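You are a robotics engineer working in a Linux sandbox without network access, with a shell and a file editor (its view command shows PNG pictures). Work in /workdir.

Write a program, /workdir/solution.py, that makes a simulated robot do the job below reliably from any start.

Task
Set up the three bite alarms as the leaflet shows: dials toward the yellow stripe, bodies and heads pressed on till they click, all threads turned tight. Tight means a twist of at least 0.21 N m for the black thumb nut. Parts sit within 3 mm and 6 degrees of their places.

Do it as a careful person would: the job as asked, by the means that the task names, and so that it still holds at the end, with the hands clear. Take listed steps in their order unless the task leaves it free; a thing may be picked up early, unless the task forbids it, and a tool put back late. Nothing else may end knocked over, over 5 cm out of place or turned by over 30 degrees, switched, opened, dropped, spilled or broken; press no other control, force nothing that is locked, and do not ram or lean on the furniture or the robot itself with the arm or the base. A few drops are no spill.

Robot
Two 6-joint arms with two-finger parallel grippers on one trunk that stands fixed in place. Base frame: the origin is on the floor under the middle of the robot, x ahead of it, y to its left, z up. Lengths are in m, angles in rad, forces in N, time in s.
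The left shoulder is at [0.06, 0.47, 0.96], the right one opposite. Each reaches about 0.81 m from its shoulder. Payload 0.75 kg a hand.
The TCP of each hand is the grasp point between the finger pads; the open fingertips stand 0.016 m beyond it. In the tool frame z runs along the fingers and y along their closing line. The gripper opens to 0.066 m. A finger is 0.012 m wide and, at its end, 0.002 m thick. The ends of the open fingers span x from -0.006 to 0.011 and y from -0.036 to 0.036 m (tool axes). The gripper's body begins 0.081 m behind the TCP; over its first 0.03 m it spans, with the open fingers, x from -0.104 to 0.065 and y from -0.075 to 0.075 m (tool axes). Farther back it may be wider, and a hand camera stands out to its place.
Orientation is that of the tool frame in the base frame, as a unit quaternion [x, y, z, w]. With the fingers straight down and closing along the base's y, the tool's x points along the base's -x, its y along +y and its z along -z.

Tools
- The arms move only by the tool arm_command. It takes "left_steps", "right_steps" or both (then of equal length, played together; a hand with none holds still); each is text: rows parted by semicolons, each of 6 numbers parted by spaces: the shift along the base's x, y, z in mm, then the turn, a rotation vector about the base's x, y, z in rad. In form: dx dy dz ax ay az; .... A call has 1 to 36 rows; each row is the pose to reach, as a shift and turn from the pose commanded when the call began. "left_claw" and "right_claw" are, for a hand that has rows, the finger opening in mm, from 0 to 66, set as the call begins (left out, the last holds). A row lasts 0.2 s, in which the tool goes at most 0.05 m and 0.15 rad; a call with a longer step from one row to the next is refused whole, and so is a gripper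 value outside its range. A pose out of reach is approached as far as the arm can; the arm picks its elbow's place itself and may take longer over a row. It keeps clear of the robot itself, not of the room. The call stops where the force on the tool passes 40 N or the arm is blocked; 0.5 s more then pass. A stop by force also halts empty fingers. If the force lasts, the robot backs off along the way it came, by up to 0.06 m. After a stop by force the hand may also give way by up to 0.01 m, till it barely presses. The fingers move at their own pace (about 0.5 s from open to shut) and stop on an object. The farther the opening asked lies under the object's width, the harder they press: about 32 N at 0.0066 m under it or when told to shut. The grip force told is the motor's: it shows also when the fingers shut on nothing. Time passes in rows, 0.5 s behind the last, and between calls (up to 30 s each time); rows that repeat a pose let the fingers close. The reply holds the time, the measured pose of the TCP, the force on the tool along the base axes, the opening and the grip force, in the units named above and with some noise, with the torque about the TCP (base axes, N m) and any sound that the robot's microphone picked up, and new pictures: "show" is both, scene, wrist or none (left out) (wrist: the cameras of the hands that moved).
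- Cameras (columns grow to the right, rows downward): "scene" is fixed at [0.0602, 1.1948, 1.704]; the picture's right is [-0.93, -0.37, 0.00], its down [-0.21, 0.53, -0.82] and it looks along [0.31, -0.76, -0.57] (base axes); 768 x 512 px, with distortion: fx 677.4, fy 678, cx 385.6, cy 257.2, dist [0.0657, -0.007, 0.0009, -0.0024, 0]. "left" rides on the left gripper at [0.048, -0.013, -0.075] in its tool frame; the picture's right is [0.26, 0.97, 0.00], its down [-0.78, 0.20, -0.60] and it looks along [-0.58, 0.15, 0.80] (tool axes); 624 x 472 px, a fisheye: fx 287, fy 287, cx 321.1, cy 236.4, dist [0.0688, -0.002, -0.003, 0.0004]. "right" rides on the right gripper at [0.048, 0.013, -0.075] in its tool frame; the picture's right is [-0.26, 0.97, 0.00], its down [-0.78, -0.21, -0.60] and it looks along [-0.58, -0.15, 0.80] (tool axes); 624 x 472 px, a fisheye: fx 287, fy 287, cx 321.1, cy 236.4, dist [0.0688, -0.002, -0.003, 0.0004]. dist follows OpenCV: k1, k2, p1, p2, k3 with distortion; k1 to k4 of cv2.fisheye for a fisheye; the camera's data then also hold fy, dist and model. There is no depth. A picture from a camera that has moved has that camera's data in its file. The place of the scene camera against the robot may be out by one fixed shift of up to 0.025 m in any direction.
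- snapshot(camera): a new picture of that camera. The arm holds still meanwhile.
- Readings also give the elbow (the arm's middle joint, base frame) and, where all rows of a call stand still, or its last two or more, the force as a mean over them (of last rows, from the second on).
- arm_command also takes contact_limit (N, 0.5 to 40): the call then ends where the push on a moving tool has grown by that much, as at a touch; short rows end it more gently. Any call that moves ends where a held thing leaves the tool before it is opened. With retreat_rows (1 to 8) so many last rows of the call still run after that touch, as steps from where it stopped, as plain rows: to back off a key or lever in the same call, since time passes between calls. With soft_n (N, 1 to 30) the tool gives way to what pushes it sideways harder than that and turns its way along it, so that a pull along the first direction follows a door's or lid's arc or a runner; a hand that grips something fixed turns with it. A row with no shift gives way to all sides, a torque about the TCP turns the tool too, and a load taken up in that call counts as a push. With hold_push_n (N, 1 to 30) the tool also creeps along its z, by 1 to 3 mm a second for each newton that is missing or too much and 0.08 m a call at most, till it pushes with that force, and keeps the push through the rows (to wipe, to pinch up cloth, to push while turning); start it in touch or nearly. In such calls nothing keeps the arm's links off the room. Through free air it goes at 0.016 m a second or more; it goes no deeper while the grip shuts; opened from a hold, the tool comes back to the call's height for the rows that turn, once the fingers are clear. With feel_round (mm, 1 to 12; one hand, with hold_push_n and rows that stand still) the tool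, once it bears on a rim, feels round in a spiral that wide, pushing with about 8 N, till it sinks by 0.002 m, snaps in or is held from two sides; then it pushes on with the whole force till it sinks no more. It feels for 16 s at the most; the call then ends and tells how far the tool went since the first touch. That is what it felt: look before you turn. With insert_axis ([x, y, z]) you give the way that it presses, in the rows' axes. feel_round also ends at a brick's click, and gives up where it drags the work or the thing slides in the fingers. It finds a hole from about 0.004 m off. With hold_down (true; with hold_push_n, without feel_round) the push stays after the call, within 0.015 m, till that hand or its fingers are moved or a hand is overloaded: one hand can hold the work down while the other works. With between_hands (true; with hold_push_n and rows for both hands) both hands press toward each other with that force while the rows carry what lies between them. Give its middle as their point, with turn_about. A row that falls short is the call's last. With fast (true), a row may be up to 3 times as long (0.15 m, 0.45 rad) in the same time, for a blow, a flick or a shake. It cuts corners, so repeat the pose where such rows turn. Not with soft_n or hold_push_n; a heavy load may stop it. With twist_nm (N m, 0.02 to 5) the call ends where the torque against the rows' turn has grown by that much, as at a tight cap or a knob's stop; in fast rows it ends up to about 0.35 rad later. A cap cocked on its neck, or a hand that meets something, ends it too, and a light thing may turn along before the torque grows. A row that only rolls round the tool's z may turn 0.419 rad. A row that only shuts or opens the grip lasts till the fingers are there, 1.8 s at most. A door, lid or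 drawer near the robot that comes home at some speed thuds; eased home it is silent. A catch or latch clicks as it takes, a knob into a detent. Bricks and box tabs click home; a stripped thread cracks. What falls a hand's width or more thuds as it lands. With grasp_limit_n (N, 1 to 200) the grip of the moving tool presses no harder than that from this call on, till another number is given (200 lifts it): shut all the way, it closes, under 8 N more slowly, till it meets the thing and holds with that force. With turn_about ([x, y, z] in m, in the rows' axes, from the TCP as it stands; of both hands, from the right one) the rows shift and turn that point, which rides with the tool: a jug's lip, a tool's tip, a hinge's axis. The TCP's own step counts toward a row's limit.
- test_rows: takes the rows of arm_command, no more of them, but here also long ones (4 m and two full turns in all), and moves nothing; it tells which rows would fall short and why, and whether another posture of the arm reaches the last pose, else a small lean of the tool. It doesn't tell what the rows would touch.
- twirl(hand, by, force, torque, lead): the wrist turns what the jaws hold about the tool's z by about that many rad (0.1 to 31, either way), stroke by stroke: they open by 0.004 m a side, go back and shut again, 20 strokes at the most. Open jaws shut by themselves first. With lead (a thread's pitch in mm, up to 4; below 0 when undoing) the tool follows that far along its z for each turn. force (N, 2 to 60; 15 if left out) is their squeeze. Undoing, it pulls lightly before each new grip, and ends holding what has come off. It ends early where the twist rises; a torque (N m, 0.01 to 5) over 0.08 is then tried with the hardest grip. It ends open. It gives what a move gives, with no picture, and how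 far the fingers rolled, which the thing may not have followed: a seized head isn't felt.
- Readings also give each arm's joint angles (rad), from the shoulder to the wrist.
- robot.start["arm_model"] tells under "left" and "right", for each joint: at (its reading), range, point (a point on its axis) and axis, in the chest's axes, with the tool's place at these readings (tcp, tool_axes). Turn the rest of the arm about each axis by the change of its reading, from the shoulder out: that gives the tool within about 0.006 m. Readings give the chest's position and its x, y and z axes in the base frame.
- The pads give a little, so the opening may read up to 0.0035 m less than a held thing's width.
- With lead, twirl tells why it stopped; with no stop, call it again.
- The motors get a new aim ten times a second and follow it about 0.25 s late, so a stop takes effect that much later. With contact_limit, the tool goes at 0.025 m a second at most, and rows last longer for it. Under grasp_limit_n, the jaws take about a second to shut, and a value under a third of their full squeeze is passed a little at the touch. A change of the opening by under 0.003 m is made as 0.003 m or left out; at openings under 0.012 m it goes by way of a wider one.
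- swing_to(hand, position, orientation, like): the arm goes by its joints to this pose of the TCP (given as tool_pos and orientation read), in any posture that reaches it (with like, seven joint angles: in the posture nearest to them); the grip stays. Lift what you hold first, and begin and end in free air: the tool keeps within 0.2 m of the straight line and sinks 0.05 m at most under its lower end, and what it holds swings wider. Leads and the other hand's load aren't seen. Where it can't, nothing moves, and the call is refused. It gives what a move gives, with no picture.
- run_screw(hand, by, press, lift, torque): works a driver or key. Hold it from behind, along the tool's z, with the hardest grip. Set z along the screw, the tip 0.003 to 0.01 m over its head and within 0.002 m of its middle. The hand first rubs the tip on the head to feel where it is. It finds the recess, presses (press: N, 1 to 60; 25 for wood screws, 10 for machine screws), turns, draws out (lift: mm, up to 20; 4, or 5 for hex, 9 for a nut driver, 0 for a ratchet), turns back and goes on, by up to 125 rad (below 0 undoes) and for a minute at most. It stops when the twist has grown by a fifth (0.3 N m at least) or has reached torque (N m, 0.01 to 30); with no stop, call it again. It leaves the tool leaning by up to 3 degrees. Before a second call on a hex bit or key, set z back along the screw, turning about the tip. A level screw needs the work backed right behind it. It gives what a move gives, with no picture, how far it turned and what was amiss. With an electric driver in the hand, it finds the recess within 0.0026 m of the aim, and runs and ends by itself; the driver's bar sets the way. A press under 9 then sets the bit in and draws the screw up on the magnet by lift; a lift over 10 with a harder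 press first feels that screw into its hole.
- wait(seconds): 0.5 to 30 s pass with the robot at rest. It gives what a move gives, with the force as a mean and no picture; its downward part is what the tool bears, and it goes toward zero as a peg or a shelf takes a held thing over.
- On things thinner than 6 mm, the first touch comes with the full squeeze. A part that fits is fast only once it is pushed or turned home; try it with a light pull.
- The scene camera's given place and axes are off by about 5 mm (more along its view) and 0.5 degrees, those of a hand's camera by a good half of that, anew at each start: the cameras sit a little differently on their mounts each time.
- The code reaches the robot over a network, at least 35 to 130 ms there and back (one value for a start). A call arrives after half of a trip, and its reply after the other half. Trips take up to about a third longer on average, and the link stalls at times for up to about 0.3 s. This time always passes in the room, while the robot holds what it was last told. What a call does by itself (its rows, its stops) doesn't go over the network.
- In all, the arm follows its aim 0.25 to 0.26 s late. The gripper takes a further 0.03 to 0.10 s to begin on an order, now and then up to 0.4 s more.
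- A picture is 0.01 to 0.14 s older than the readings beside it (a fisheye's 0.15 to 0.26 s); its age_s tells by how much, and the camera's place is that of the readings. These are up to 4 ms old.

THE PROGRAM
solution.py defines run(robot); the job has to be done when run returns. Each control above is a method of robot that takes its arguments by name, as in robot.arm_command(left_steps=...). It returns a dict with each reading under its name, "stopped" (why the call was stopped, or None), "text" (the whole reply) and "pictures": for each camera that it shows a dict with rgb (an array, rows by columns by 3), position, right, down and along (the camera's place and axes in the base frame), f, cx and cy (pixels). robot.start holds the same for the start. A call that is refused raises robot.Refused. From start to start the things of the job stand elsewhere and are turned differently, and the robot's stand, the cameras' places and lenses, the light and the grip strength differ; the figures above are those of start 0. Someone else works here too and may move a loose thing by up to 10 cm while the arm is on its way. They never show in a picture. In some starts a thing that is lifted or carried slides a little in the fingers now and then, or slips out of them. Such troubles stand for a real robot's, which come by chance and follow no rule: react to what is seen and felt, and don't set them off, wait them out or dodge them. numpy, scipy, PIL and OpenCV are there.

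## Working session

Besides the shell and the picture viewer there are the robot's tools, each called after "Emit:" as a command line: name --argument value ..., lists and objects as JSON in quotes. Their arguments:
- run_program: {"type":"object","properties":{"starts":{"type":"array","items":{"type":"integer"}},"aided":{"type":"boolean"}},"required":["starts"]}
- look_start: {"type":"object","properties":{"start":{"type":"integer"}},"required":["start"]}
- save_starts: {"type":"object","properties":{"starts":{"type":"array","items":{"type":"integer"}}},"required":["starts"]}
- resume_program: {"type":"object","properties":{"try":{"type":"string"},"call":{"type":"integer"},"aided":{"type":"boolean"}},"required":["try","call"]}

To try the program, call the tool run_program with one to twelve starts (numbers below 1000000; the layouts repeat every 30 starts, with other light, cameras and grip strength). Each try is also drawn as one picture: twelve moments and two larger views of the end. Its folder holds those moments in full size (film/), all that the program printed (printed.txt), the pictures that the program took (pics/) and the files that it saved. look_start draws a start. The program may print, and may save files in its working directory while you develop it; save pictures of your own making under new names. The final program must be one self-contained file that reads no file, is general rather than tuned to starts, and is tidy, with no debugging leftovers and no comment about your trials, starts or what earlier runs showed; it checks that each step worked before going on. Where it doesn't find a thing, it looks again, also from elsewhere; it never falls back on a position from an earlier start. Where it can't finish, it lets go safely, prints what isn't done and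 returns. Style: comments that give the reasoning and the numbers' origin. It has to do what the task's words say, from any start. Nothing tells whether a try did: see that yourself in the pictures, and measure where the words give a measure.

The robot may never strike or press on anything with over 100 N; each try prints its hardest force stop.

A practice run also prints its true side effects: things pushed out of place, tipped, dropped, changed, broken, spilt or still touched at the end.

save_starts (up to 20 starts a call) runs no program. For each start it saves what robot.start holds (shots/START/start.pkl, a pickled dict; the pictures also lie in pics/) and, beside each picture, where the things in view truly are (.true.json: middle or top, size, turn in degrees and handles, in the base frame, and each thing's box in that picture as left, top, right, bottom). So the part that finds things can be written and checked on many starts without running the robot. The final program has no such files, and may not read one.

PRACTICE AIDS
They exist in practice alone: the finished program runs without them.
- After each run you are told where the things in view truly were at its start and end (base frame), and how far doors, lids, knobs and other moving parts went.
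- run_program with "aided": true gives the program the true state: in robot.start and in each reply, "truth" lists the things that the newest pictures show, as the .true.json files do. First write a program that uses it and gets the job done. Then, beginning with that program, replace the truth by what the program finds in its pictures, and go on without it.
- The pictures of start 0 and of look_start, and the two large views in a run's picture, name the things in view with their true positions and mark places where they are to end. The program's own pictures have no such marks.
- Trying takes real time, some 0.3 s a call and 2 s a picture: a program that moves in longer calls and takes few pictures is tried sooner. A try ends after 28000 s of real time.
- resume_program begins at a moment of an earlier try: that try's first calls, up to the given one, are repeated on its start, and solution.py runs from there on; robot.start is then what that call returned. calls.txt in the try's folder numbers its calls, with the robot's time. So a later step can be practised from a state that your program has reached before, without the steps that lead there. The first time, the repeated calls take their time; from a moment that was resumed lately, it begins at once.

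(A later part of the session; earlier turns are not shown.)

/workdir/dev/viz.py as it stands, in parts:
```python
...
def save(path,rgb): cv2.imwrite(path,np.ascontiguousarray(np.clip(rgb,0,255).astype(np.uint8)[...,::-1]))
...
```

```bash
cd /workdir; cat src/z_job.py
```

```text
# ---------------------------------------------------------------------------
# The job, in the leaflet's order
# ---------------------------------------------------------------------------

def turns(count, y, z):
    """A seat at y and z (mm) on its base, in each of the turns that look alike."""
    return [upright(0, y * MM, z * MM, 2 * np.pi * k / count) for k in range(count)]


class Job(Fitter):
    def steps(self):
        """Name, the things that will do, their places, and the way to mount them."""
        room = self.room
        for side, y in zip(('left', 'right'), POSTS_Y):
            yield side + ' post', room.posts, [Place(room.plate, s, 32) for s in turns(4, y, 8)], self.seat
        yield 'bar', [room.bar], [Place(room.plate, s, 27.5) for s in turns(1, 0, 108)], self.seat
        for side, post in zip(('left', 'right'), sorted(room.posts, key=lambda post: -post.pose.p[1])):
            yield side + ' nut', room.nuts, [Place(post, s, 14) for s in turns(12, 0, 114)], self.screw
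        for colour, body in room.bodies.items():
            seats = turns(1, PEGS_Y[colour], 13.8)
            yield body.name, [body], [Place(room.bar, s, 14) for s in seats], self.snap
        for colour, body in room.bodies.items():
            seats = turns(1, 0, 40.6)
            yield colour + ' battery', room.batteries, [Place(body, s, 26) for s in seats], self.seat
        for colour, head in room.heads.items():
            # The head passes over the battery, which stands 22 mm out of the collar.
            seats = turns(1, 0, 62.7)
            yield head.name, [head], [Place(room.bodies[colour], s, 4, 26) for s in seats], self.snap

    def carry(self, cost, thing, arm, grasp, goal):
        if cost == np.inf:
            raise Trouble('no way to take the %s' % thing.name)
        self.take(arm, thing, grasp)
        self.put_down(arm, goal)

    def ease(self, thing, points):
        """The least cost of taking the thing where it stands, among these points."""
        return min([9] + [option[0] for option in options(self.arms, points, thing, thing.pose, thing.lift)])

    def make_way(self):
        """Move out the parts that the finished stand would shut in, nearest to the robot first."""
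        room, stand = self.room, self.room.finished_stand()
        parts = [thing for thing in room.loose() if thing.pose and thing not in room.posts + [room.bar]]
        for thing in sorted(parts, key=lambda thing: thing.pose.p[0]):
            under = thing.shape.distance((thing.pose + thing.lift * EZ).inv @ stand) < 0.03
            if under or any(self.ease(thing, np.vstack([points, stand])) > self.ease(thing, points) + 1
                            for points in (room.points(room.loose()), room.points([thing]))):
                self.find(thing)
                self.stand_up_fallen()
                self.unblock(thing)
                self.carry(*plan_aside(room, thing, room.bar))

    def unblock(self, thing):
        """If loose neighbours leave the fingers no room at the thing, move them aside."""
        room = self.room
        near = [other for other in room.loose() if other is not thing and other not in room.astray()
                and other.shape.distance(other.pose.inv @ thing.pose.p[None]) < 0.1]
        for other in sorted(near, key=lambda other: self.ease(thing, room.points([thing, other]))):
            if self.ease(thing, room.points([thing])) > self.ease(thing, room.points([thing] + near)) + 4:
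                carry = plan_aside(room, other, thing)
                if carry[0] < np.inf:
                    self.carry(*carry)

    def clear_middle(self, thing):
        """Make room to hand the thing over."""
        for other in self.room.loose():
            if other is not thing and other not in self.room.astray() and in_middle(other.pose.p) > 0.5:
                carry = plan_aside(self.room, other, thing)
                if carry[0] < np.inf and in_middle(carry[-1].p) < 0.5:
                    self.carry(*carry)

    def bring(self, things, places):
        """Get one of these things into a hand that can mount it; returns that arm and the place."""
        room = self.room
        for _ in range(6):
            loose = [thing for thing in things if not thing.place]
            if all(thing in room.astray() for thing in loose):
                self.find(loose[0])
            self.stand_up_fallen()
            poses = [place.pose for place in places]
            carry = cost, thing, arm, grasp, goal = min(
                (plan(room, thing, poses, places[0].mouth + 0.01)
                 for thing in loose if thing not in room.astray()), key=lambda carry: carry[0])
            if cost == np.inf:
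                self.unblock(thing)
                self.clear_middle(thing)
            elif goal in poses:
                self.take(arm, thing, grasp)
                return arm, places[poses.index(goal)]
            else:
                self.carry(*carry)
        raise Trouble('no way to take the %s to its place' % things[0].name)

    def stand_up(self, thing):
        """Find out how a thing lies that may have fallen, and get it on its foot."""
        for _ in range(6):
            if thing.pose:
                self.identify(thing)
            if thing in self.room.astray():
                self.find(thing)
            elif thing.pose.lean < 0.5:
                thing.rests = [UPRIGHT]
                return
            else:
                self.unblock(thing)
                self.carry(*plan_upright(self.room, thing))
        raise Trouble('the %s does not stand' % thing.name)

    def stand_up_fallen(self):
        for thing in self.room.loose():
            if thing.tumbled:
                self.stand_up(thing)

    def recover(self):
        """After trouble, get the hands empty."""
        for arm in self.arms:
            if arm.load:
                for _ in range(3):
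                    if Space(arm, self.room.points()).clearance(arm.tool, arm.gap, arm.load) < 0.012:
                        self.move(arm, arm.tool + 0.02 * EZ)
                self.set_aside(arm)

    def insist(self, name, action):
        for _ in range(10):
            try:
                self.recover()
                return action()
            except (Trouble, self.room.robot.Refused) as trouble:
                print('%s: %s' % (name, trouble))
        raise Defeat('%s did not work out' % name)

    def inspect(self):
        """A last look at the stand."""
        arm = self.busy
        self.travel(arm, self.posture(arm, FRONT))
        for thing in self.room.things:
            if thing.place and thing.state == 'seen' and thing.place.height(thing.pose) > 0.0045:
                print('The %s may not sit right.' % thing.name)

    def work(self):
        self.insist('survey', self.survey)
        self.insist('making way', self.make_way)
        for name, things, places, fasten in self.steps():
            self.insist(name, lambda: fasten(*self.bring(things, places)))
        self.insist('last look', self.inspect)

    def withdraw(self):
        """Leave with empty hands.  A load that finds no free spot is lowered onto whatever lies under it."""
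        try:
            self.insist('withdrawing', lambda: self.busy and self.park(self.busy))
        except Defeat:
            arm = self.busy
            if arm.load:
                with contextlib.suppress(Trouble):
                    arm.go(arm.tool + -(arm.tool @ arm.grip).p[2] * EZ, contact_limit=10)
                arm.set_claw(OPEN, 5)
            with contextlib.suppress(Trouble):
                arm.go(backed(arm.tool))


def run(robot):
    job = Job(robot)
    try:
        job.work()
    except Exception as reason:   # whatever ends the work, the hands must still let go safely
        left = [thing.name for thing in job.room.things if not thing.place and thing is not job.room.plate]
        print('Not done: %s.  Not mounted: %s.' % (reason, ', '.join(left) or 'nothing'))
    job.withdraw()
```

```bash
cd /workdir; cat src/k_mounting.py
```

```text
# ---------------------------------------------------------------------------
# Mounting: getting a held part into its place and making it fast
# ---------------------------------------------------------------------------

# N m.  The task asks for 0.21, but the joints' friction alone may read nearly this much.
TWIST = 0.29
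PITCH = 1.25 * MM   # of the studs' M8 thread
DOWN = 2.5 * MM     # a nut that is home may still be seen this high


class Place:
    """Where a part belongs: at `seat` on its base, after going `depth` mm into or over it.

    It may first touch something at `mouth` mm over the seat.
    """

    def __init__(self, base, seat, depth, mouth=None):
        self.base, self.seat = base, seat
        self.depth, self.mouth = depth * MM, (mouth or depth) * MM

    @property
    def pose(self):
        return self.base.pose @ self.seat

    def height(self, pose):
        """How high over its seat a part at this pose is; endless if it is plainly beside the place."""
        off = pose - self.pose
        return off[2] if np.linalg.norm(off[:2]) < 0.012 and angle_of(off) < 8 else np.inf


class Fitter(Hands):
    @staticmethod
    def over(arm, place, height):
        """The tool's pose that holds the load this high over its place."""
        return (place.pose + height * EZ) @ arm.grip.inv

    def offset(self, arm, place):
        """Look, and tell how the load lies from its place.  A touch may have shifted the grip."""
        arm.grip_cov = arm.grip_cov + spread(0.5, 1)
        self.look(arm, floor=place.pose.p[2] + place.depth)
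        return (arm.tool @ arm.grip) - place.pose

    def hover(self, arm, place):
        arm.goal = place
        self.travel(arm, arm.reach(self.over(arm, place, place.mouth + 0.016)))
        for _ in range(3):
            off = (arm.tool @ arm.grip) - place.pose
            if np.linalg.norm(off[:2]) < 0.003 and angle_of(off) < 2:
                return
            self.move(arm, self.over(arm, place, place.mouth + 0.008))

    @staticmethod
    def peck(arm, rim, top):
        """Down lightly, to and fro on the rim, and a push of 3 N."""
        # Only toward the shoulder and back is the arm stiff enough to slide a thing on the rim.
        outward = unit((arm.tool.p - arm.shoulder) * (1, 1, 0))
        path = [rim + (top + 0.005) * EZ] + [rim + (out * outward + up * EZ) * MM for out, up in (
            (0, 2), (1, -2.5), (-2.5, -3), (0, -3.5))]
        arm.follow([arm.reach(tool) for tool in path], push=3, slow=3, show=True)

    @staticmethod
    def feel(arm, rim, top):
        """Slower, and harder on the grip, but it also gets past the ledge just inside each mouth."""
        arm.follow([arm.reach(rim + (top + up * MM) * EZ) for up in (5, 1, -1)], slow=2)
        arm.send([arm.aim], show=True, hold_push_n=8, feel_round=4, insert_axis=[0, 0, -1])

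    def enter(self, arm, place):
        """Get the load into the mouth of its place.  The fits are closer than the arm's scatter of 1 mm."""
        self.hover(arm, place)
        ahead = unit(arm.tool.R[:, 2] * (1, 1, 0))
        top, bias, error, clicks = place.mouth - place.depth, np.zeros(3), np.zeros(3), arm.clicks
        grip = arm.grip
        # The last tries lie off along the view, where the pictures are least sure.
        for far, attempt in [(0, self.peck), *itertools.product((0, 0, -2, 2), (self.peck, self.feel))]:
            shift = far * MM * ahead + error
            attempt(arm, self.over(arm, place, place.depth) + (shift + bias), top)
            off = self.offset(arm, place)
            if arm.clicks > clicks:
                return
            if arm.load.state != 'seen':
                # Something has pushed it askew in the fingers.
                self.move(arm, arm.tool + 0.02 * EZ)
                if arm.load.state != 'seen':
                    break
                continue
            # Feeling round can also cock it on the rim with one side down; that is not in.
            cocked = attempt is self.feel and (np.linalg.norm(off[:2]) > 0.0025 or angle_of(off) > 3)
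            sunk = place.depth - place.height(arm.tool @ arm.grip + -error)
            if sunk > (0.008 if cocked else min(0.0035, place.depth / 3)):
                return
            if angle_of(arm.grip - grip) > 20:
                break   # turned this far in the fingers, it needs a new grip
            if attempt is self.peck:
                # Where it landed off its aim, the next aim makes up for part of that.
                bias = np.clip(bias + 0.4 * (shift - off[:3]) * (1, 1, 0), -0.003, 0.003)
            # It stands on the rim, so more height than that is an error of distance in the picture.
            height = off[2] - error[2] - place.depth
            top = min(0, place.mouth - place.depth, key=lambda top: abs(top - height))
            sight = (arm.tool @ arm.grip).p - arm.eye.p
            excess = np.clip(off[2] - place.depth - top - 0.0015, 0, 0.006)
            error = excess * sight / min(sight[2], -0.7 * np.linalg.norm(sight))
        raise Trouble('the %s does not go in' % arm.load.name)

    def press(self, arm, place, force, **options):
        """Press toward the seat.  The aim only ever goes down, or the part might come out again."""
        arm.send([arm.pressing(arm.reach(self.over(arm, place, 0)), force)], rest=3, **options)

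    def leave(self, arm, place, clicked=False):
        """Let go of a part that is in its place, and see that it stays there."""
        thing = arm.load
        self.let_go(arm, place.pose, place.base)
        if not clicked and (thing.state == 'missed' or place.height(thing.pose) > 0.0045):
            raise Trouble('the %s does not sit right' % thing.name)
        thing.place = place

    def seat(self, arm, place):
        """Posts, bar and batteries only slide home, but may sit tight: press until they go no deeper."""
        self.enter(arm, place)
        last = np.inf
        for force, within in ((6, 0), (13, 0.0015), (20, 0.003), (26, 0.0045)):
            self.press(arm, place, force, show=True)
            self.offset(arm, place)
            height = place.height(arm.tool @ arm.grip)
            if height == np.inf or arm.load.state != 'seen':
                break
            if height < within and last - height < 0.001:
                return self.leave(arm, place)
            last = height
        raise Trouble('the %s does not go home' % arm.load.name)

    def snap(self, arm, place):
        """Bodies and heads click at 5 to 25 N; the push grows until one is heard."""
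        clicks = arm.clicks
        self.enter(arm, place)
        for force in (10, 16, 21, 26, 30, 34):
            if arm.clicks == clicks and not arm.stopped:
                self.press(arm, place, force)
        arm.send([arm.neutral], show=True)
        self.offset(arm, place)
        if arm.clicks == clicks:
            raise Trouble('the %s does not click' % arm.load.name)
        self.leave(arm, place, clicked=True)

    def screw(self, arm, place):
        """Set the nut on its stud and turn it tight."""
        nut = arm.load
        self.enter(arm, place)
        self.let_go(arm, place.pose + ((arm.tool @ arm.grip) - place.pose)[2] * EZ, place.base)
        nut.place = place
        for _ in range(3):
            # Once its thread has taken, the nut must not be lifted: the post would come along.
            if nut.state == 'missed' or place.height(nut.pose) > place.depth - 0.002:
                nut.place = None
                raise Trouble('the nut is not on its stud')
            if self.tighten(arm, nut):
                return
        raise Defeat('the nut does not get tight')

    def sweep(self, arm, nut):
        """The tilt that lets the hand swing farthest round the nut, and that swing's headings."""
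        space = Space(arm, self.room.points([nut] + self.room.posts))
        best = []
        for tilt in range(30, 66, 5):
            grasps = [Grasp(12, 30, heading, tilt) for heading in range(100, -101, -5)]
            for free, run in itertools.groupby(grasps, lambda grasp: space.cost(
                    Pose(nut.place.pose.p + 0.004 * EZ), grasp.pose, 0.046, 0) < 5):
                best = max(best, list(run) * int(free), key=len)
        if len(best) < 5:
            raise Defeat('no room to turn the nut')
        return best

    def stroke(self, arm, nut, grasps, back, show):
        """Grip the nut, swing through these grasps, and back open.  Tells how surely it held (0 to 1)."""
        def arc(some, sink=0.0):
            return [arm.reach(Pose(nut.pose.p - sink * EZ) @ grasp.pose) for grasp in some]

        arm.set_claw(0, 2)
        arm.follow(arc(grasps[2::2] + grasps[-1:], 0.001), push=0, twist_nm=TWIST)
        # A nut that stands fast may also drag the hand to a stop, but so might a collision.
        held = 1 if arm.twist > TWIST or 'torque' in (arm.stopped or '') else 0.5 * bool(arm.stopped)
        heading = np.arctan2(arm.tool.R[1, 2], arm.tool.R[0, 2]) / DEG
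        self.room.belief.loosen(nut, spread((0.1, 0.1, 0.5), 0.1))
        arm.send([arm.neutral], claw=0.046, rest=2)
        way = [grasp for grasp in back[::-2] if grasp.heading > heading] + back[:1]
        arm.follow(arc(way), show=show or held > 0)
        if show or held:
            self.look(arm)
        return held

    def tighten(self, arm, nut):
        """The tool cannot stand upright this far out, so the whole hand swings round the nut.

        The nut is tight when it is down, sinks no more, and has held three times against the hardest
        grip, which slips at about 0.4 N m.  Fingers that slip wander off and drag at the stand from
        about 35 degrees on, so the strokes after a hold are of 20.
        """
        grasps = self.sweep(arm, nut)
        self.travel(arm, arm.reach(backed(Pose(nut.pose.p) @ grasps[0].pose)))
        self.move(arm, Pose(nut.pose.p) @ grasps[0].pose, claw=0.046)
        height = (nut.pose - nut.place.pose)[2]
        holds, held, tight, turned, limit = [], 0, False, 0, (height / PITCH + 2) * 360
        while turned < limit and not tight:
            some = grasps[:5] if held else grasps
            before, turned = turned, turned + some[0].heading - some[-1].heading
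            held = self.stroke(arm, nut, some, grasps, height < DOWN or turned // 360 > before // 360)
            height = (nut.pose - nut.place.pose)[2]
            holds.append((height, held * (height < DOWN)))
            tight = sum(surety for then, surety in holds if then - height < PITCH / 2) >= 3
        self.move(arm, backed(arm.tool))
        return tight
```

```bash
cd /workdir; cat src/j_skills.py; cat src/h_looking.py
```

```text
# ---------------------------------------------------------------------------
# Handling: looking round, taking, carrying and putting down
# ---------------------------------------------------------------------------

# Where an arm looks from: x and y (toward its own side) of the TCP, its height, the tilt and the roll.
# Together the pictures cover all that the arm can reach, and each spot from two sides.
VIEWS = ((0.40, 0.05, 0.22, 12, 0), (0.27, 0.15, 0.20, 0, 0), (0.42, 0.24, 0.21, 10, 0),
         (0.42, 0.44, 0.21, 10, 0), (0.54, 0.34, 0.21, 12, 0), (0.29, 0.40, 0.20, 0, 0),
         (0.53, 0.17, 0.23, 28, 0), (0.55, 0.52, 0.22, 12, 0),
         (0.64, 0.28, 0.19, 35, 150), (0.50, 0.18, 0.19, 30, 150), (0.58, 0.46, 0.19, 30, 150))
REST = (0.30, 0.52, 0.28, 10, 0)
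FRONT = (0.45, 0.05, 0.30, 35, 0)   # shows the whole stand


class Hands:
    def __init__(self, robot):
        self.room = Room(robot)
        self.arms = self.room.arms
        for arm in self.arms:
            arm.swing(self.posture(arm, REST))
        self.busy = None     # the arm that is away from its rest
        self.fruitless = 0   # searches that found nothing

    @staticmethod
    def posture(arm, view):
        x, y, z, tilt, roll = view
        return joints_for(Pose(np.array([x, arm.side * y, z]) - arm.shoulder,
                               pointing(tilt * DEG) @ about_z(arm.side * roll * DEG)))

    def look(self, arm, floor=0.0):
        """Take in the picture that ended the arm's last move."""
        thing = arm.load
        slipped = thing and arm.gap < 0.003
        if slipped:
            pose = arm.tool @ arm.grip
            thing.tumble()
            thing.held, thing.doubted, thing.sightings, arm.load = False, True, 0, None
            # Right over its place, it has most likely dropped into it.
            over = arm.goal and arm.goal.height(pose) < np.inf
            thing.pose = arm.goal.pose if over else thing.settled(pose)
            self.room.belief.assume(thing, spread((2, 2, 8), 3) if over else thing.play(10, 10))
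        self.room.see(arm, floor)
        if slipped:
            raise Trouble('the %s slipped out of the fingers' % thing.name)

    def move(self, arm, tool, **options):
        arm.go(tool, show=True, **options)
        self.look(arm)

    def travel(self, arm, q, look=True):
        """Take the arm to the joint angles q, clear of the things, with the other one at rest."""
        if self.busy not in (None, arm):
            self.park(self.busy)
        self.busy = arm
        for _ in range(3):
            route = Space(arm, self.room.points()).route(q, arm.gap if arm.load else OPEN)
            arm.follow(route, claw=None if arm.load else OPEN, show=look)
            if look:
                self.look(arm)
            if not arm.stopped:
                return
        raise Trouble('the %s arm was stopped on its way' % arm.name)

    def park(self, arm):
        self.travel(arm, self.posture(arm, REST), look=False)
        self.busy = None

    def survey(self):
        """Look from the near views until everything has been seen twice, from the others until once."""
        for views, times in ((VIEWS[:5], 2), (VIEWS[5:], 0)):
            for arm in sorted(self.arms, key=lambda arm: arm is not self.busy):
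                for view in views:
                    if not all(thing.pose and thing.sightings >= times for thing in self.room.things):
                        self.travel(arm, self.posture(arm, view))
        self.find(self.room.plate)
        self.room.plate.lookalikes = []   # it has been seen whole, and stays where it is

    def find(self, thing):
        """Look for a thing gone astray, first from where its last place shows best."""
        def remoteness(option):
            arm, view = option
            # The camera looks at the table about 0.12 m ahead of the fingers.
            ahead = np.array([view[0] + 0.12 * (view[4] == 0), arm.side * view[1]])
            return np.linalg.norm(ahead - thing.pose.p[:2]) if thing.pose else -arm.side

        for count, (arm, view) in enumerate(sorted(itertools.product(self.arms, VIEWS), key=remoteness)):
            if thing not in self.room.astray():
                return
            if count == 2 and thing in self.room.loose():
                thing.tumble()   # it may have been knocked over
            if count == 6:
                thing.pose = None   # it may be anywhere
            # Each new search looks from a little elsewhere.
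            aside = (0, 0.04, -0.04)[self.fruitless % 3]
            self.travel(arm, self.posture(arm, np.add(view, (0, aside, 0, 0, 0))))
        if thing in self.room.astray():
            self.fruitless += 1
            raise Trouble('the %s is nowhere to be seen' % thing.name)

    def identify(self, thing):
        """From one side, a fallen thing may pass for one that lies another way: search from two, close by."""
        points, sights = self.room.points(), []
        # A little ahead of the fingers, they hide nothing of it; a long thing needs 30 mm more.
        behind = 0.03 if thing.shape.radius < 0.06 else 0
        for side in (1, -1):
            views = []
            for arm, heading, tilt, far in itertools.product(
                    self.arms, (0, 20, 40), (0, 15, 30, 45), (0.12, 0.18, 0.24)):
                tool = (Pose(thing.pose @ thing.shape.middle, pointing(tilt * DEG, side * heading * DEG))
                        @ Pose((behind, 0, -far)))
                space = Space(arm, points)
                if space.strain(tool) < np.inf and space.clearance(tool, OPEN) > 0.02:
                    views.append((space.strain(tool) + 20 * far + (tilt - heading) / 20, arm, tool))
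            if not views:
                return
            _, arm, tool = min(views, key=lambda view: view[0])
            self.travel(arm, arm.reach(tool))
            sights.append(self.room.sight)
        seen, thing.state = thing.state == 'seen', None
        if not seen or thing.pose.p[2] < 0.07:   # else it has fallen into its place on the stand
            sights[1].search([thing], sights[0])
        if thing.state == 'seen' and thing.length:
            sights[1].accept(thing, sights[1].which_end(thing, sights[0]))
        thing.doubted = not seen and thing.state != 'seen'

    def take(self, arm, thing, grasp):
        planned = thing.pose

        def goal():
            """The tool's pose for the grasp, as long as the thing stays where the plan has it."""
            shift = np.linalg.norm(thing.pose @ thing.shape.middle - planned @ thing.shape.middle)
            if thing.doubted or shift > 0.012 or angle_of(thing.pose - planned) > 15:
                raise Trouble('the %s is not where it was' % thing.name)
            tool = thing.pose @ grasp.approach
            # The fingertips keep 3 mm clear of the table.
            return tool + max(0, 0.003 - (tool @ hand(round(grasp.opening / MM)).cloud)[:, 2].min()) * EZ

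        self.travel(arm, arm.reach(backed(goal())))
        thing.doubted |= thing.state != 'seen'
        self.move(arm, goal(), claw=grasp.opening)
        try:
            for _ in range(3):
                off = (goal() @ Pose(PINCH)) - (arm.tool @ Pose(PINCH))
                # Along the pads the grasp must be right; across them the fingers centre the thing.
                if (np.abs(off[:3] @ arm.tool.R) < (0.002, 0.003, 0.0025)).all() and angle_of(off) < 2.5:
                    break
                self.move(arm, goal())
            arm.set_claw(0, 5)
            # The pads give, so the opening reads up to 3.5 mm under the width.
            if not -0.005 < arm.gap - grasp.width < 0.002:
                thing.misses[arm, grasp.heading] += 1
                thing.sightings = 0
                self.room.belief.loosen(thing, standing(4, 10))
                raise Trouble('the fingers missed the %s' % thing.name)
        except Trouble:
            self.draw_back(arm, grasp.opening)
            raise
        # The fingers centre the thing and square it up to their pads.
        slip = (arm.tool.inv @ thing.pose @ grasp.approach) - Pose()
        arm.grip = (Pose() + slip * (1, 0, 1, 0, 1, 0)) @ grasp.pose.inv
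        arm.load, arm.grip_cov, arm.goal = thing, spread(1.5, 2), None
        thing.held, thing.rests[0] = True, UPRIGHT
        self.move(arm, arm.tool + thing.lift * EZ)

    def draw_back(self, arm, gap):
        """Open the fingers, which takes them up to four rows, and draw them back."""
        arm.send([arm.neutral], rest=1)
        self.move(arm, backed(arm.tool), claw=gap, wait=4)

    def let_go(self, arm, pose, base=None):
        """Leave the held thing at this pose, on the table or on a base, and look at it."""
        thing = arm.load
        thing.pose, thing.held, arm.load = pose, False, None
        if base:
            self.room.belief.tie(thing, base, spread((1, 1, 2), 1.5))
        else:
            self.room.belief.assume(thing, thing.play(3, 3))
            # One that had fallen may have been taken for the wrong way up.
            thing.sightings *= not thing.tumbled
        self.draw_back(arm, arm.gap + 0.018)

    def put_down(self, arm, spot):
        self.travel(arm, arm.reach((spot + 0.015 * EZ) @ arm.grip.inv))
        for depth in (0.002, 0.005, 0.008):
            self.move(arm, (spot + -depth * EZ) @ arm.grip.inv, push=1)
            pose = arm.tool @ arm.grip
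            if pose.p[2] < spot.p[2] + 0.002:
                break
        self.let_go(arm, arm.load.settled(pose))

    def set_aside(self, arm):
        """Put the held thing on the best free spot that can be reached with the grip as it is."""
        space, thing = Space(arm, self.room.points()), arm.load
        spots = [spot for rest in thing.rests if from_above(rest @ arm.grip.inv)
                 for spot in free_spots(space.points, thing, 0.425, rest, range(-180, 180, 30))]
        cost, spot = min(((space.cost(spot, arm.grip.inv, arm.gap + 0.018, 0.03) + 3 * spot.lean
                           + abs(wrap(spot.yaw, thing.period)), spot) for spot in spots),
                         key=lambda pair: pair[0], default=(np.inf, None))
        if cost < np.inf:
            self.put_down(arm, spot)
        elif not thing.tumbled:
            thing.tumble()   # it cannot be stood up like this, but perhaps laid down
            self.set_aside(arm)
        else:
            raise Trouble('no room to put the %s down' % thing.name)
class Room:
    """The arms, the things, and the pictures that keep their places known."""

    def __init__(self, robot):
        self.robot = robot
        self.arms = [Arm(robot, 'left'), Arm(robot, 'right')]
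        post, nut, battery = post_shape(), nut_shape(), battery_shape()
        self.plate = Thing('plate', plate_shape())
        self.bar = Thing('bar', bar_shape())
        self.posts = [Thing('post', post, np.pi / 2) for _ in POSTS_Y]
        self.nuts = [Thing('nut', nut, 0.1) for _ in POSTS_Y]
        self.bodies = {c: Thing(c + ' body', body_shape(c), colour=c) for c in PEGS_Y}
        self.batteries = [Thing('battery', battery, np.pi) for _ in PEGS_Y]
        self.heads = {c: Thing(c + ' head', head_shape(c), np.pi, c) for c in PEGS_Y}
        self.things = [self.plate, self.bar, *self.bodies.values(), *self.heads.values(),
                       *self.posts, *self.batteries, *self.nuts]
        self.block = Thing('block', block_shape())
        square = (0, 90, 180, -90)
        for things, heights, widths in (
                (self.posts, (60, 85), dict.fromkeys(square, 16)),
                ([self.bar], [21], {0: 10.5, 180: 10.5}),   # by its middle peg
                (self.nuts, [12.5], dict.fromkeys(range(-90, 91, 15), 30)),
                (self.bodies.values(), (40, 52), {0: 44, 180: 44}),
                (self.batteries, [38], dict(zip(square, (26.2, 17.5) * 2))),
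                (self.heads.values(), [26], dict(zip(square, (44, 32) * 2)))):
            for thing in things:
                thing.grasps = grasps(heights, widths, range(10, 71, 5))
                thing.rescues = grasps(heights[-1:], widths, range(-170, 181, 10))
        for thing in self.bodies.values():
            thing.rescues += grasps([53], {90: 33, -90: 33}, range(-170, 181, 10))   # above the dials
        for thing in self.posts:
            thing.rests, thing.lift = [Pose(0.006 * EZ)], 0.04   # in the block's holes
            thing.risk = 8   # standing free, it tips at 8 degrees
            thing.length = 0.1
        for thing in self.nuts:
            thing.length = 0.0216
        for thing in (self.plate, self.bar):
            thing.lookalikes = [Pose(slide * MM * EY) for slide in (-36, -24, -12, 12, 24, 36)]
        for thing in [*self.bodies.values(), *self.heads.values(), *self.batteries]:
            thing.lookalikes += [upright(0, 0, 0, yaw) for yaw in np.arange(np.pi / 2, thing.period, np.pi)]
            thing.skews = (-28, -21, -14, -7, 7, 14, 21, 28)
        self.belief = Belief(self.arms, self.things)
        self.sight = None   # the last picture
        for arm in self.arms:
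            self.mount_camera(arm, robot.start['pictures'][arm.name])

    def mount_camera(self, arm, data):
        """Balance the camera's colours on the table, and find its true place from the fingers."""
        r, g, b = np.moveaxis(data['rgb'].astype(float), -1, 0)
        wood = (r > g) & (g > b) & (r - b > 0.25 * r) & (r > 70)
        arm.balance = (WOOD / np.median(data['rgb'][wood], 0)).astype(np.float32)
        axes = Rotation.from_matrix(np.array([data['right'], data['down'], data['along']]).T)
        tool = Pose(arm.reply[arm.name + '_tool_pos'],
                    Rotation.from_quat(arm.reply[arm.name + '_orientation']).as_matrix())
        told = Pose(data['position'], axes.as_matrix()).inv @ tool
        picture, outline = Picture(data, arm.balance), finger_outline(arm.gap)
        tries = [Item(outline, told + depth * MM * EZ, spread(3, 0.3), True) for depth in range(-8, 9, 4)]
        for item in tries:
            fit(picture, [item], reach=18)
        arm.mount = max(tries, key=lambda item: item.match).pose.inv

    def place_block(self):
        """The block shows too little against the table; it lies under the two posts, square to them."""
        a, b = sorted(self.posts, key=lambda post: post.pose.p[1])
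        x, y, _ = b.pose.p - a.pose.p
        self.block.pose = upright(*(a.pose.p + b.pose.p)[:2] / 2, 0, math.atan2(-x, y))
        for post in self.posts:
            post.pose = Pose(post.pose.p, self.block.pose.R)
            self.belief.loosen(post, spread(0.5, 1))

    def points(self, without=()):
        """Points on all the things that a hand must keep clear of."""
        return np.vstack([thing.pose @ thing.shape.cloud for thing in self.things + [self.block]
                          if thing.pose and not thing.held and thing not in without] + [-9 * EZ])

    def finished_stand(self):
        """Points on the stand as it will be with everything mounted."""
        parts = [(self.posts[0], y, 8) for y in POSTS_Y] + [(self.bar, 0, 108)]
        for colour, y in PEGS_Y.items():
            parts += [(self.bodies[colour], y, 122), (self.heads[colour], y, 184)]
        return np.vstack([self.plate.pose @ (thing.shape.cloud + np.array([0, y, z]) * MM)
                          for thing, y, z in parts])

    def loose(self):
        return [thing for thing in self.things if not (thing.held or thing.place or thing is self.plate)]

    def astray(self):
        """The things whose place is not known."""
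        return [thing for thing in self.things
                if not thing.pose or (thing.doubted and thing in self.loose())]

    def see(self, arm, floor=0.0):
        """Take in the picture of the arm's last call, and search it for the things gone astray."""
        sight = self.sight = Sight(self, arm, arm.picture)
        self.belief.moved(arm)
        if arm.load:
            sight.check_load(floor)
        known = [thing for thing in self.things if thing.pose and not thing.held]
        marks = [thing for thing in known if not thing.doubted and sight.near(thing)]
        if len(marks) > 1 and min(map(sight.doubt, marks)) > 0.007:
            sight.orient(marks)
        for thing in known:
            sight.check(thing)
            if thing is self.plate and thing.state == 'missed':
                # The plate does not move, so it may be the arm that has lost its bearings.
                sight.orient([thing] + [mark for mark in marks if mark.place])
                sight.check(thing)
        sight.search(self.astray())
        if not self.block.pose and all(post.pose for post in self.posts):
            self.place_block()
```

```bash
cd /workdir; ls runs/040_start153; ls runs/040_start153/pics | grep png | tr '\n' ' '; sed -n 85,135p runs/040_start153/calls.txt | cut -c1-200
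```

```text
calls.txt
film
film.png
pics
printed.txt
solution.py
000_left.png 000_right.png 000_scene.png 003_left.png 005_left.png 007_left.png 009_left.png 010_left.png 013_right.png 015_right.png 017_right.png 018_right.png 020_right.png 021_right.png 023_right.png 025_right.png 027_right.png 028_right.png 031_right.png 034_left.png 035_left.png 037_left.png 039_left.png 041_left.png 042_left.png 045_left.png 048_right.png 049_right.png 052_right.png 053_right.png 055_right.png 057_right.png 060_left.png 061_left.png 064_left.png 065_left.png 066_left.png 068_left.png 069_left.png 071_left.png 074_right.png 075_right.png 077_right.png 079_right.png 080_right.png 082_right.png 083_right.png 085_right.png 088_left.png 089_left.png 091_left.png 093_left.png 094_left.png 095_left.png 096_left.png 099_left.png 102_right.png 103_right.png 105_right.png 106_right.png 107_right.png 110_right.png 113_left.png 114_left.png 116_left.png 117_left.png 119_left.png 120_left.png 121_left.png 123_left.png 125_left.png 126_left.png 140_left.png 146_left.png 156_left.png 165_left.png 175_left.png 185_left.png 195_left.png 205_left.png 210_left.png 215_left.png 229_left.png 239_left.png 249_left.png 258_left.png 268_left.png 278_left.png 287_left.png 290_right.png 291_right.png 292_right.png 293_right.png 295_right.png 296_right.png 297_right.png 299_right.png 301_left.png 302_left.png 304_left.png 305_left.png 307_left.png 308_left.png 309_left.png 311_left.png 312_left.png 313_left.png 326_left.png 339_left.png 352_left.png 365_left.png 374_left.png 378_left.png 383_left.png 387_left.png 392_left.png 396_left.png 401_left.png 405_left.png 409_left.png 410_left.png 411_left.png 412_left.png 413_left.png 414_left.png 415_left.png 417_left.png 419_left.png 420_left.png 422_left.png 423_left.png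 425_left.png 426_left.png 429_left.png 430_left.png 432_left.png 433_left.png 435_left.png 436_left.png 438_left.png 439_left.png 441_left.png 442_left.png 444_left.png 445_left.png 447_left.png 448_left.png 450_left.png 451_left.png 453_left.png 454_left.png 456_left.png 457_left.png 459_left.png 460_left.png 462_left.png 463_left.png 465_left.png 466_left.png 468_left.png 469_left.png 471_left.png 472_left.png 474_left.png 475_left.png 477_left.png 478_left.png 481_left.png 482_left.png 484_left.png 485_left.png 487_left.png 488_left.png 490_left.png 491_left.png 493_left.png 494_left.png 496_left.png 497_left.png 499_left.png 500_left.png 502_left.png 503_left.png 505_left.png 506_left.png 508_left.png 509_left.png 511_left.png 512_left.png 514_left.png 515_left.png 517_left.png 518_left.png 520_left.png 521_left.png 523_left.png 524_left.png 526_left.png 527_left.png 529_left.png 530_left.png 532_left.png 533_left.png 535_left.png 536_left.png 539_left.png 540_left.png 542_left.png 543_left.png 545_left.png 546_left.png 548_left.png 549_left.png 551_left.png 552_left.png 554_left.png 555_left.png 557_left.png 558_left.png 560_left.png 561_left.png 563_left.png 564_left.png 566_left.png 567_left.png 569_left.png 570_left.png 572_left.png 573_left.png 575_left.png 576_left.png 578_left.png 579_left.png 581_left.png 582_left.png 584_left.png 585_left.png 587_left.png 588_left.png 590_left.png 591_left.png 593_left.png 594_left.png 595_left.png 597_left.png 598_left.png 600_left.png 601_left.png 604_left.png 605_left.png 607_left.png 608_left.png 610_left.png 611_left.png 613_left.png 614_left.png 616_left.png 617_left.png 619_left.png 620_left.png 622_left.png 623_left.png 625_left.png 626_left.png 628_left.png 85 314.8 s arm_command
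86 316.8 s arm_command
87 318.7 s arm_command
88 323.2 s arm_command
89 325.1 s arm_command
90 330.6 s arm_command
91 336.3 s arm_command
92 337.6 s arm_command
93 340.4 s arm_command
94 343.6 s arm_command
95 345.6 s arm_command
96 347.1 s arm_command
97 354.7 s arm_command
98 356.0 s arm_command
99 362.9 s arm_command
100 364.1 s arm_command
101 372.2 s arm_command
102 373.5 s arm_command
103 380.8 s arm_command
104 382.0 s arm_command
105 389.7 s arm_command
106 390.9 s arm_command
107 397.8 s arm_command
108 399.3 s arm_command
109 402.9 s arm_command
110 403.7 s swing_to
111 404.9 s arm_command
112 407.8 s arm_command
113 409.2 s arm_command
114 413.3 s arm_command
115 414.6 s arm_command
116 417.2 s arm_command
117 419.0 s arm_command
118 422.4 s arm_command
119 423.2 s swing_to
120 424.5 s arm_command
121 427.8 s arm_command
122 429.2 s arm_command
123 432.9 s arm_command
124 434.1 s arm_command
125 436.8 s arm_command
126 438.0 s arm_command
127 441.5 s arm_command
128 442.4 s swing_to
129 443.6 s arm_command
130 446.9 s arm_command
131 448.4 s arm_command
132 451.2 s arm_command
133 452.5 s arm_command
134 454.9 s arm_command
135 456.2 s arm_command
```

```bash
cd /workdir; cat > /tmp/sheet153.py <<'E'
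import sys
from PIL import Image, ImageDraw
d=sys.argv[1]; names=sys.argv[2:]
W,H=468,354
cols=4
rows=(len(names)+cols-1)//cols
S=Image.new('RGB',(W*cols,H*rows))
import glob
for i,n in enumerate(names):
    f=glob.glob(f'{d}/pics/{int(n):03d}_*.png')[0]
    im=Image.open(f).convert('RGB').resize((W,H))
    ImageDraw.Draw(im).text((4,4),f.split('/')[-1],fill=(255,255,0))
    S.paste(im,((i%cols)*W,(i//cols)*H))
S.save('/tmp/a.png')
E
python /tmp/sheet153.py runs/040_start153 117 119 120 121 123 125 126 140 175 229 278 287 290 291 292 293
```

```text
(no output)
```

View /tmp/a.png

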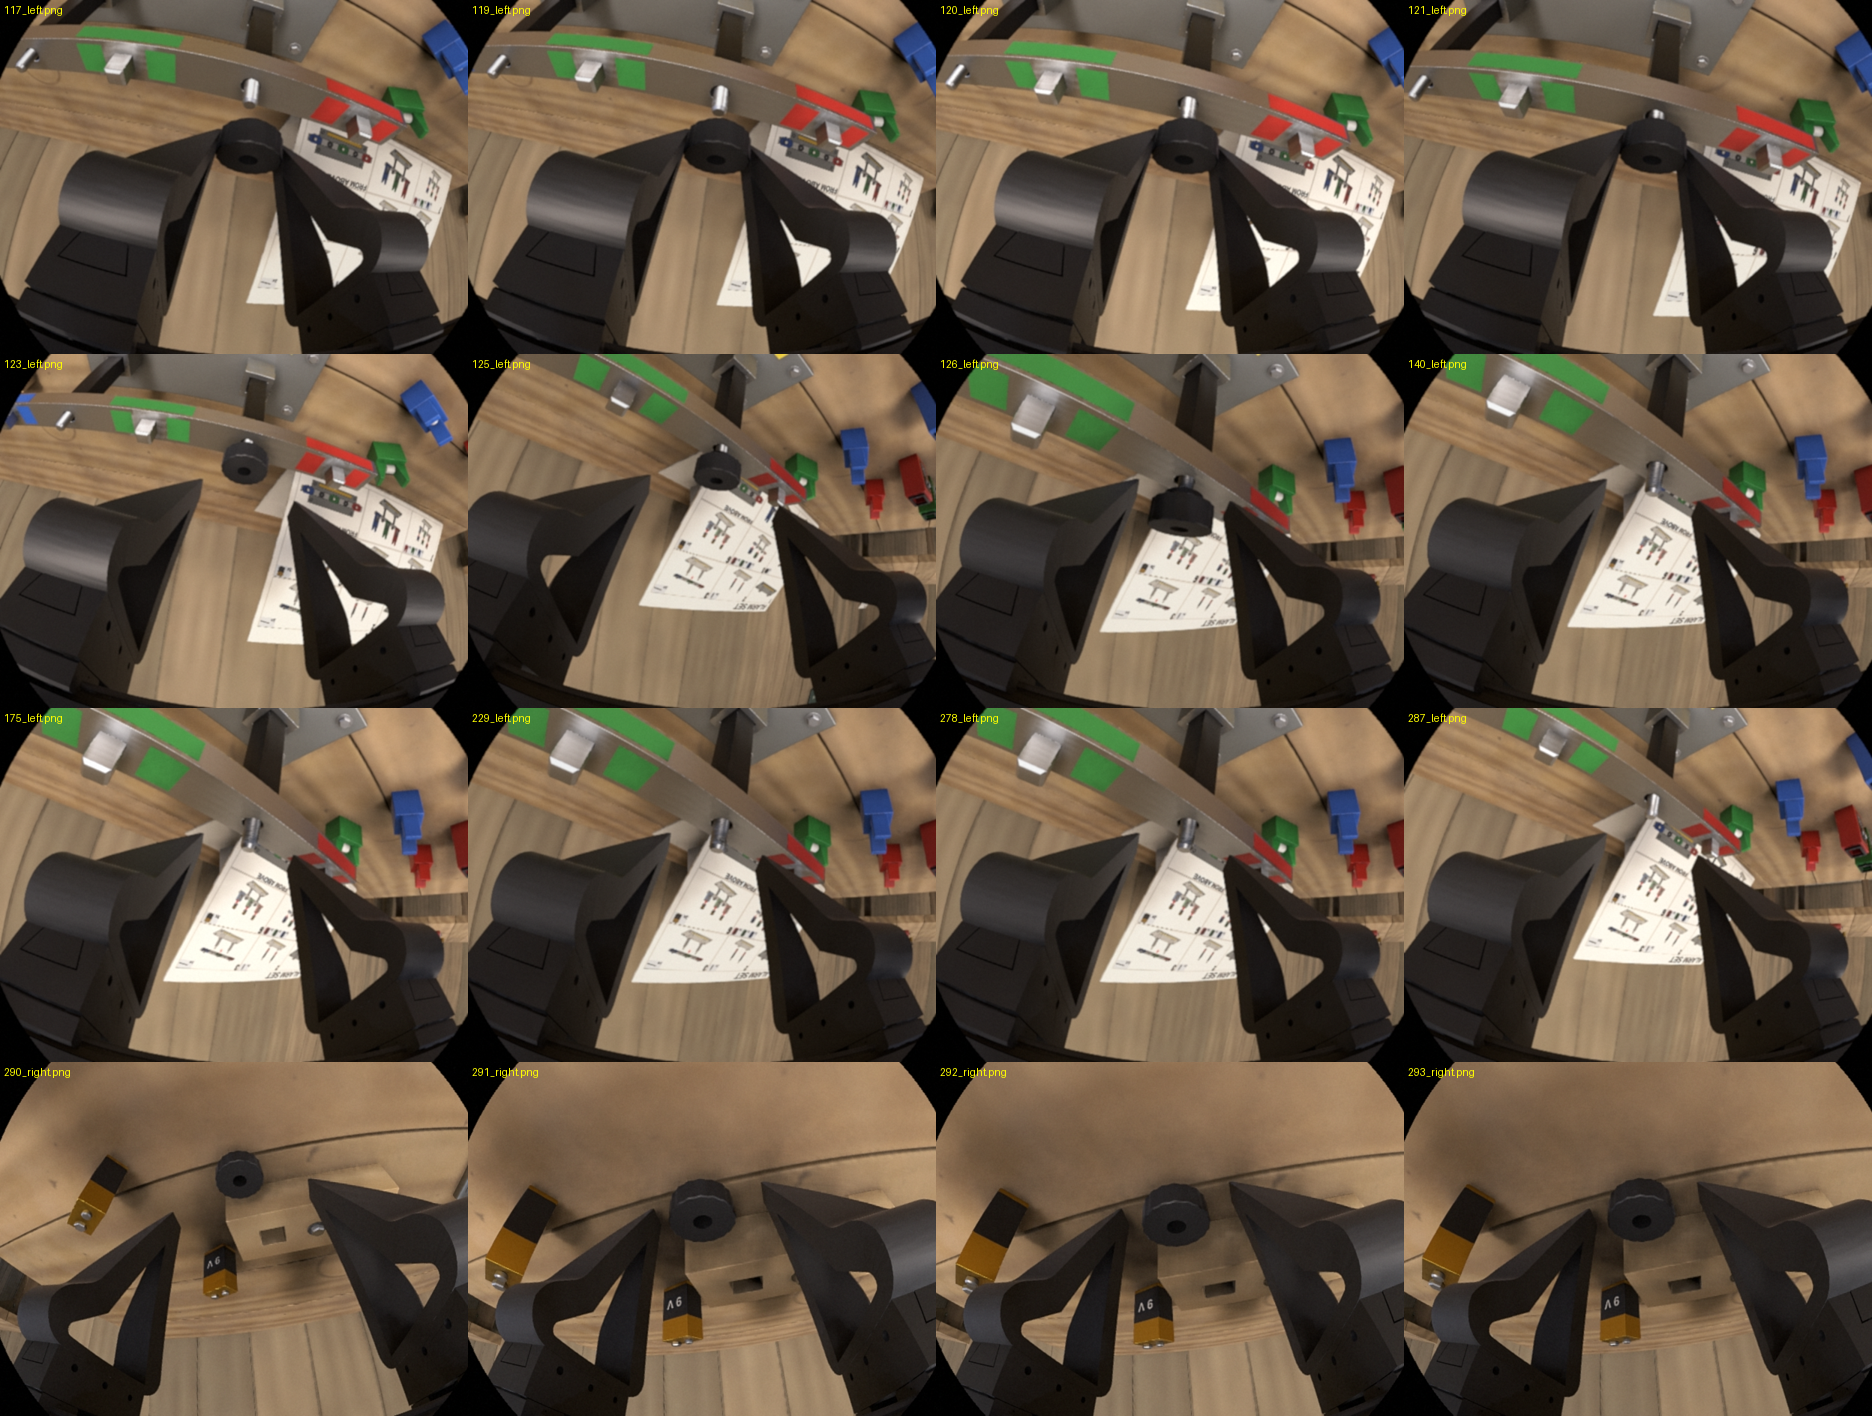

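```bash
cd /workdir; python /tmp/sheet153.py runs/040_start153 302 308 311 313 326 365 405 410 411 412 413 414 415 417 419 420; cp /tmp/a.png /tmp/b.png; python - <<'E'
from PIL import Image
ims=[Image.open(f'/workdir/runs/040_start153/pics/{n}_left.png').convert('RGB').crop((230,90,450,270)).resize((880,720),Image.LANCZOS) for n in (121,123,125,126)]
S=Image.new('RGB',(1760,1440))
for i,im in enumerate(ims): S.paste(im,((i%2)*880,(i//2)*720))
S.resize((1320,1080)).save('/tmp/a.png')
E
```

```text
(no output)
```

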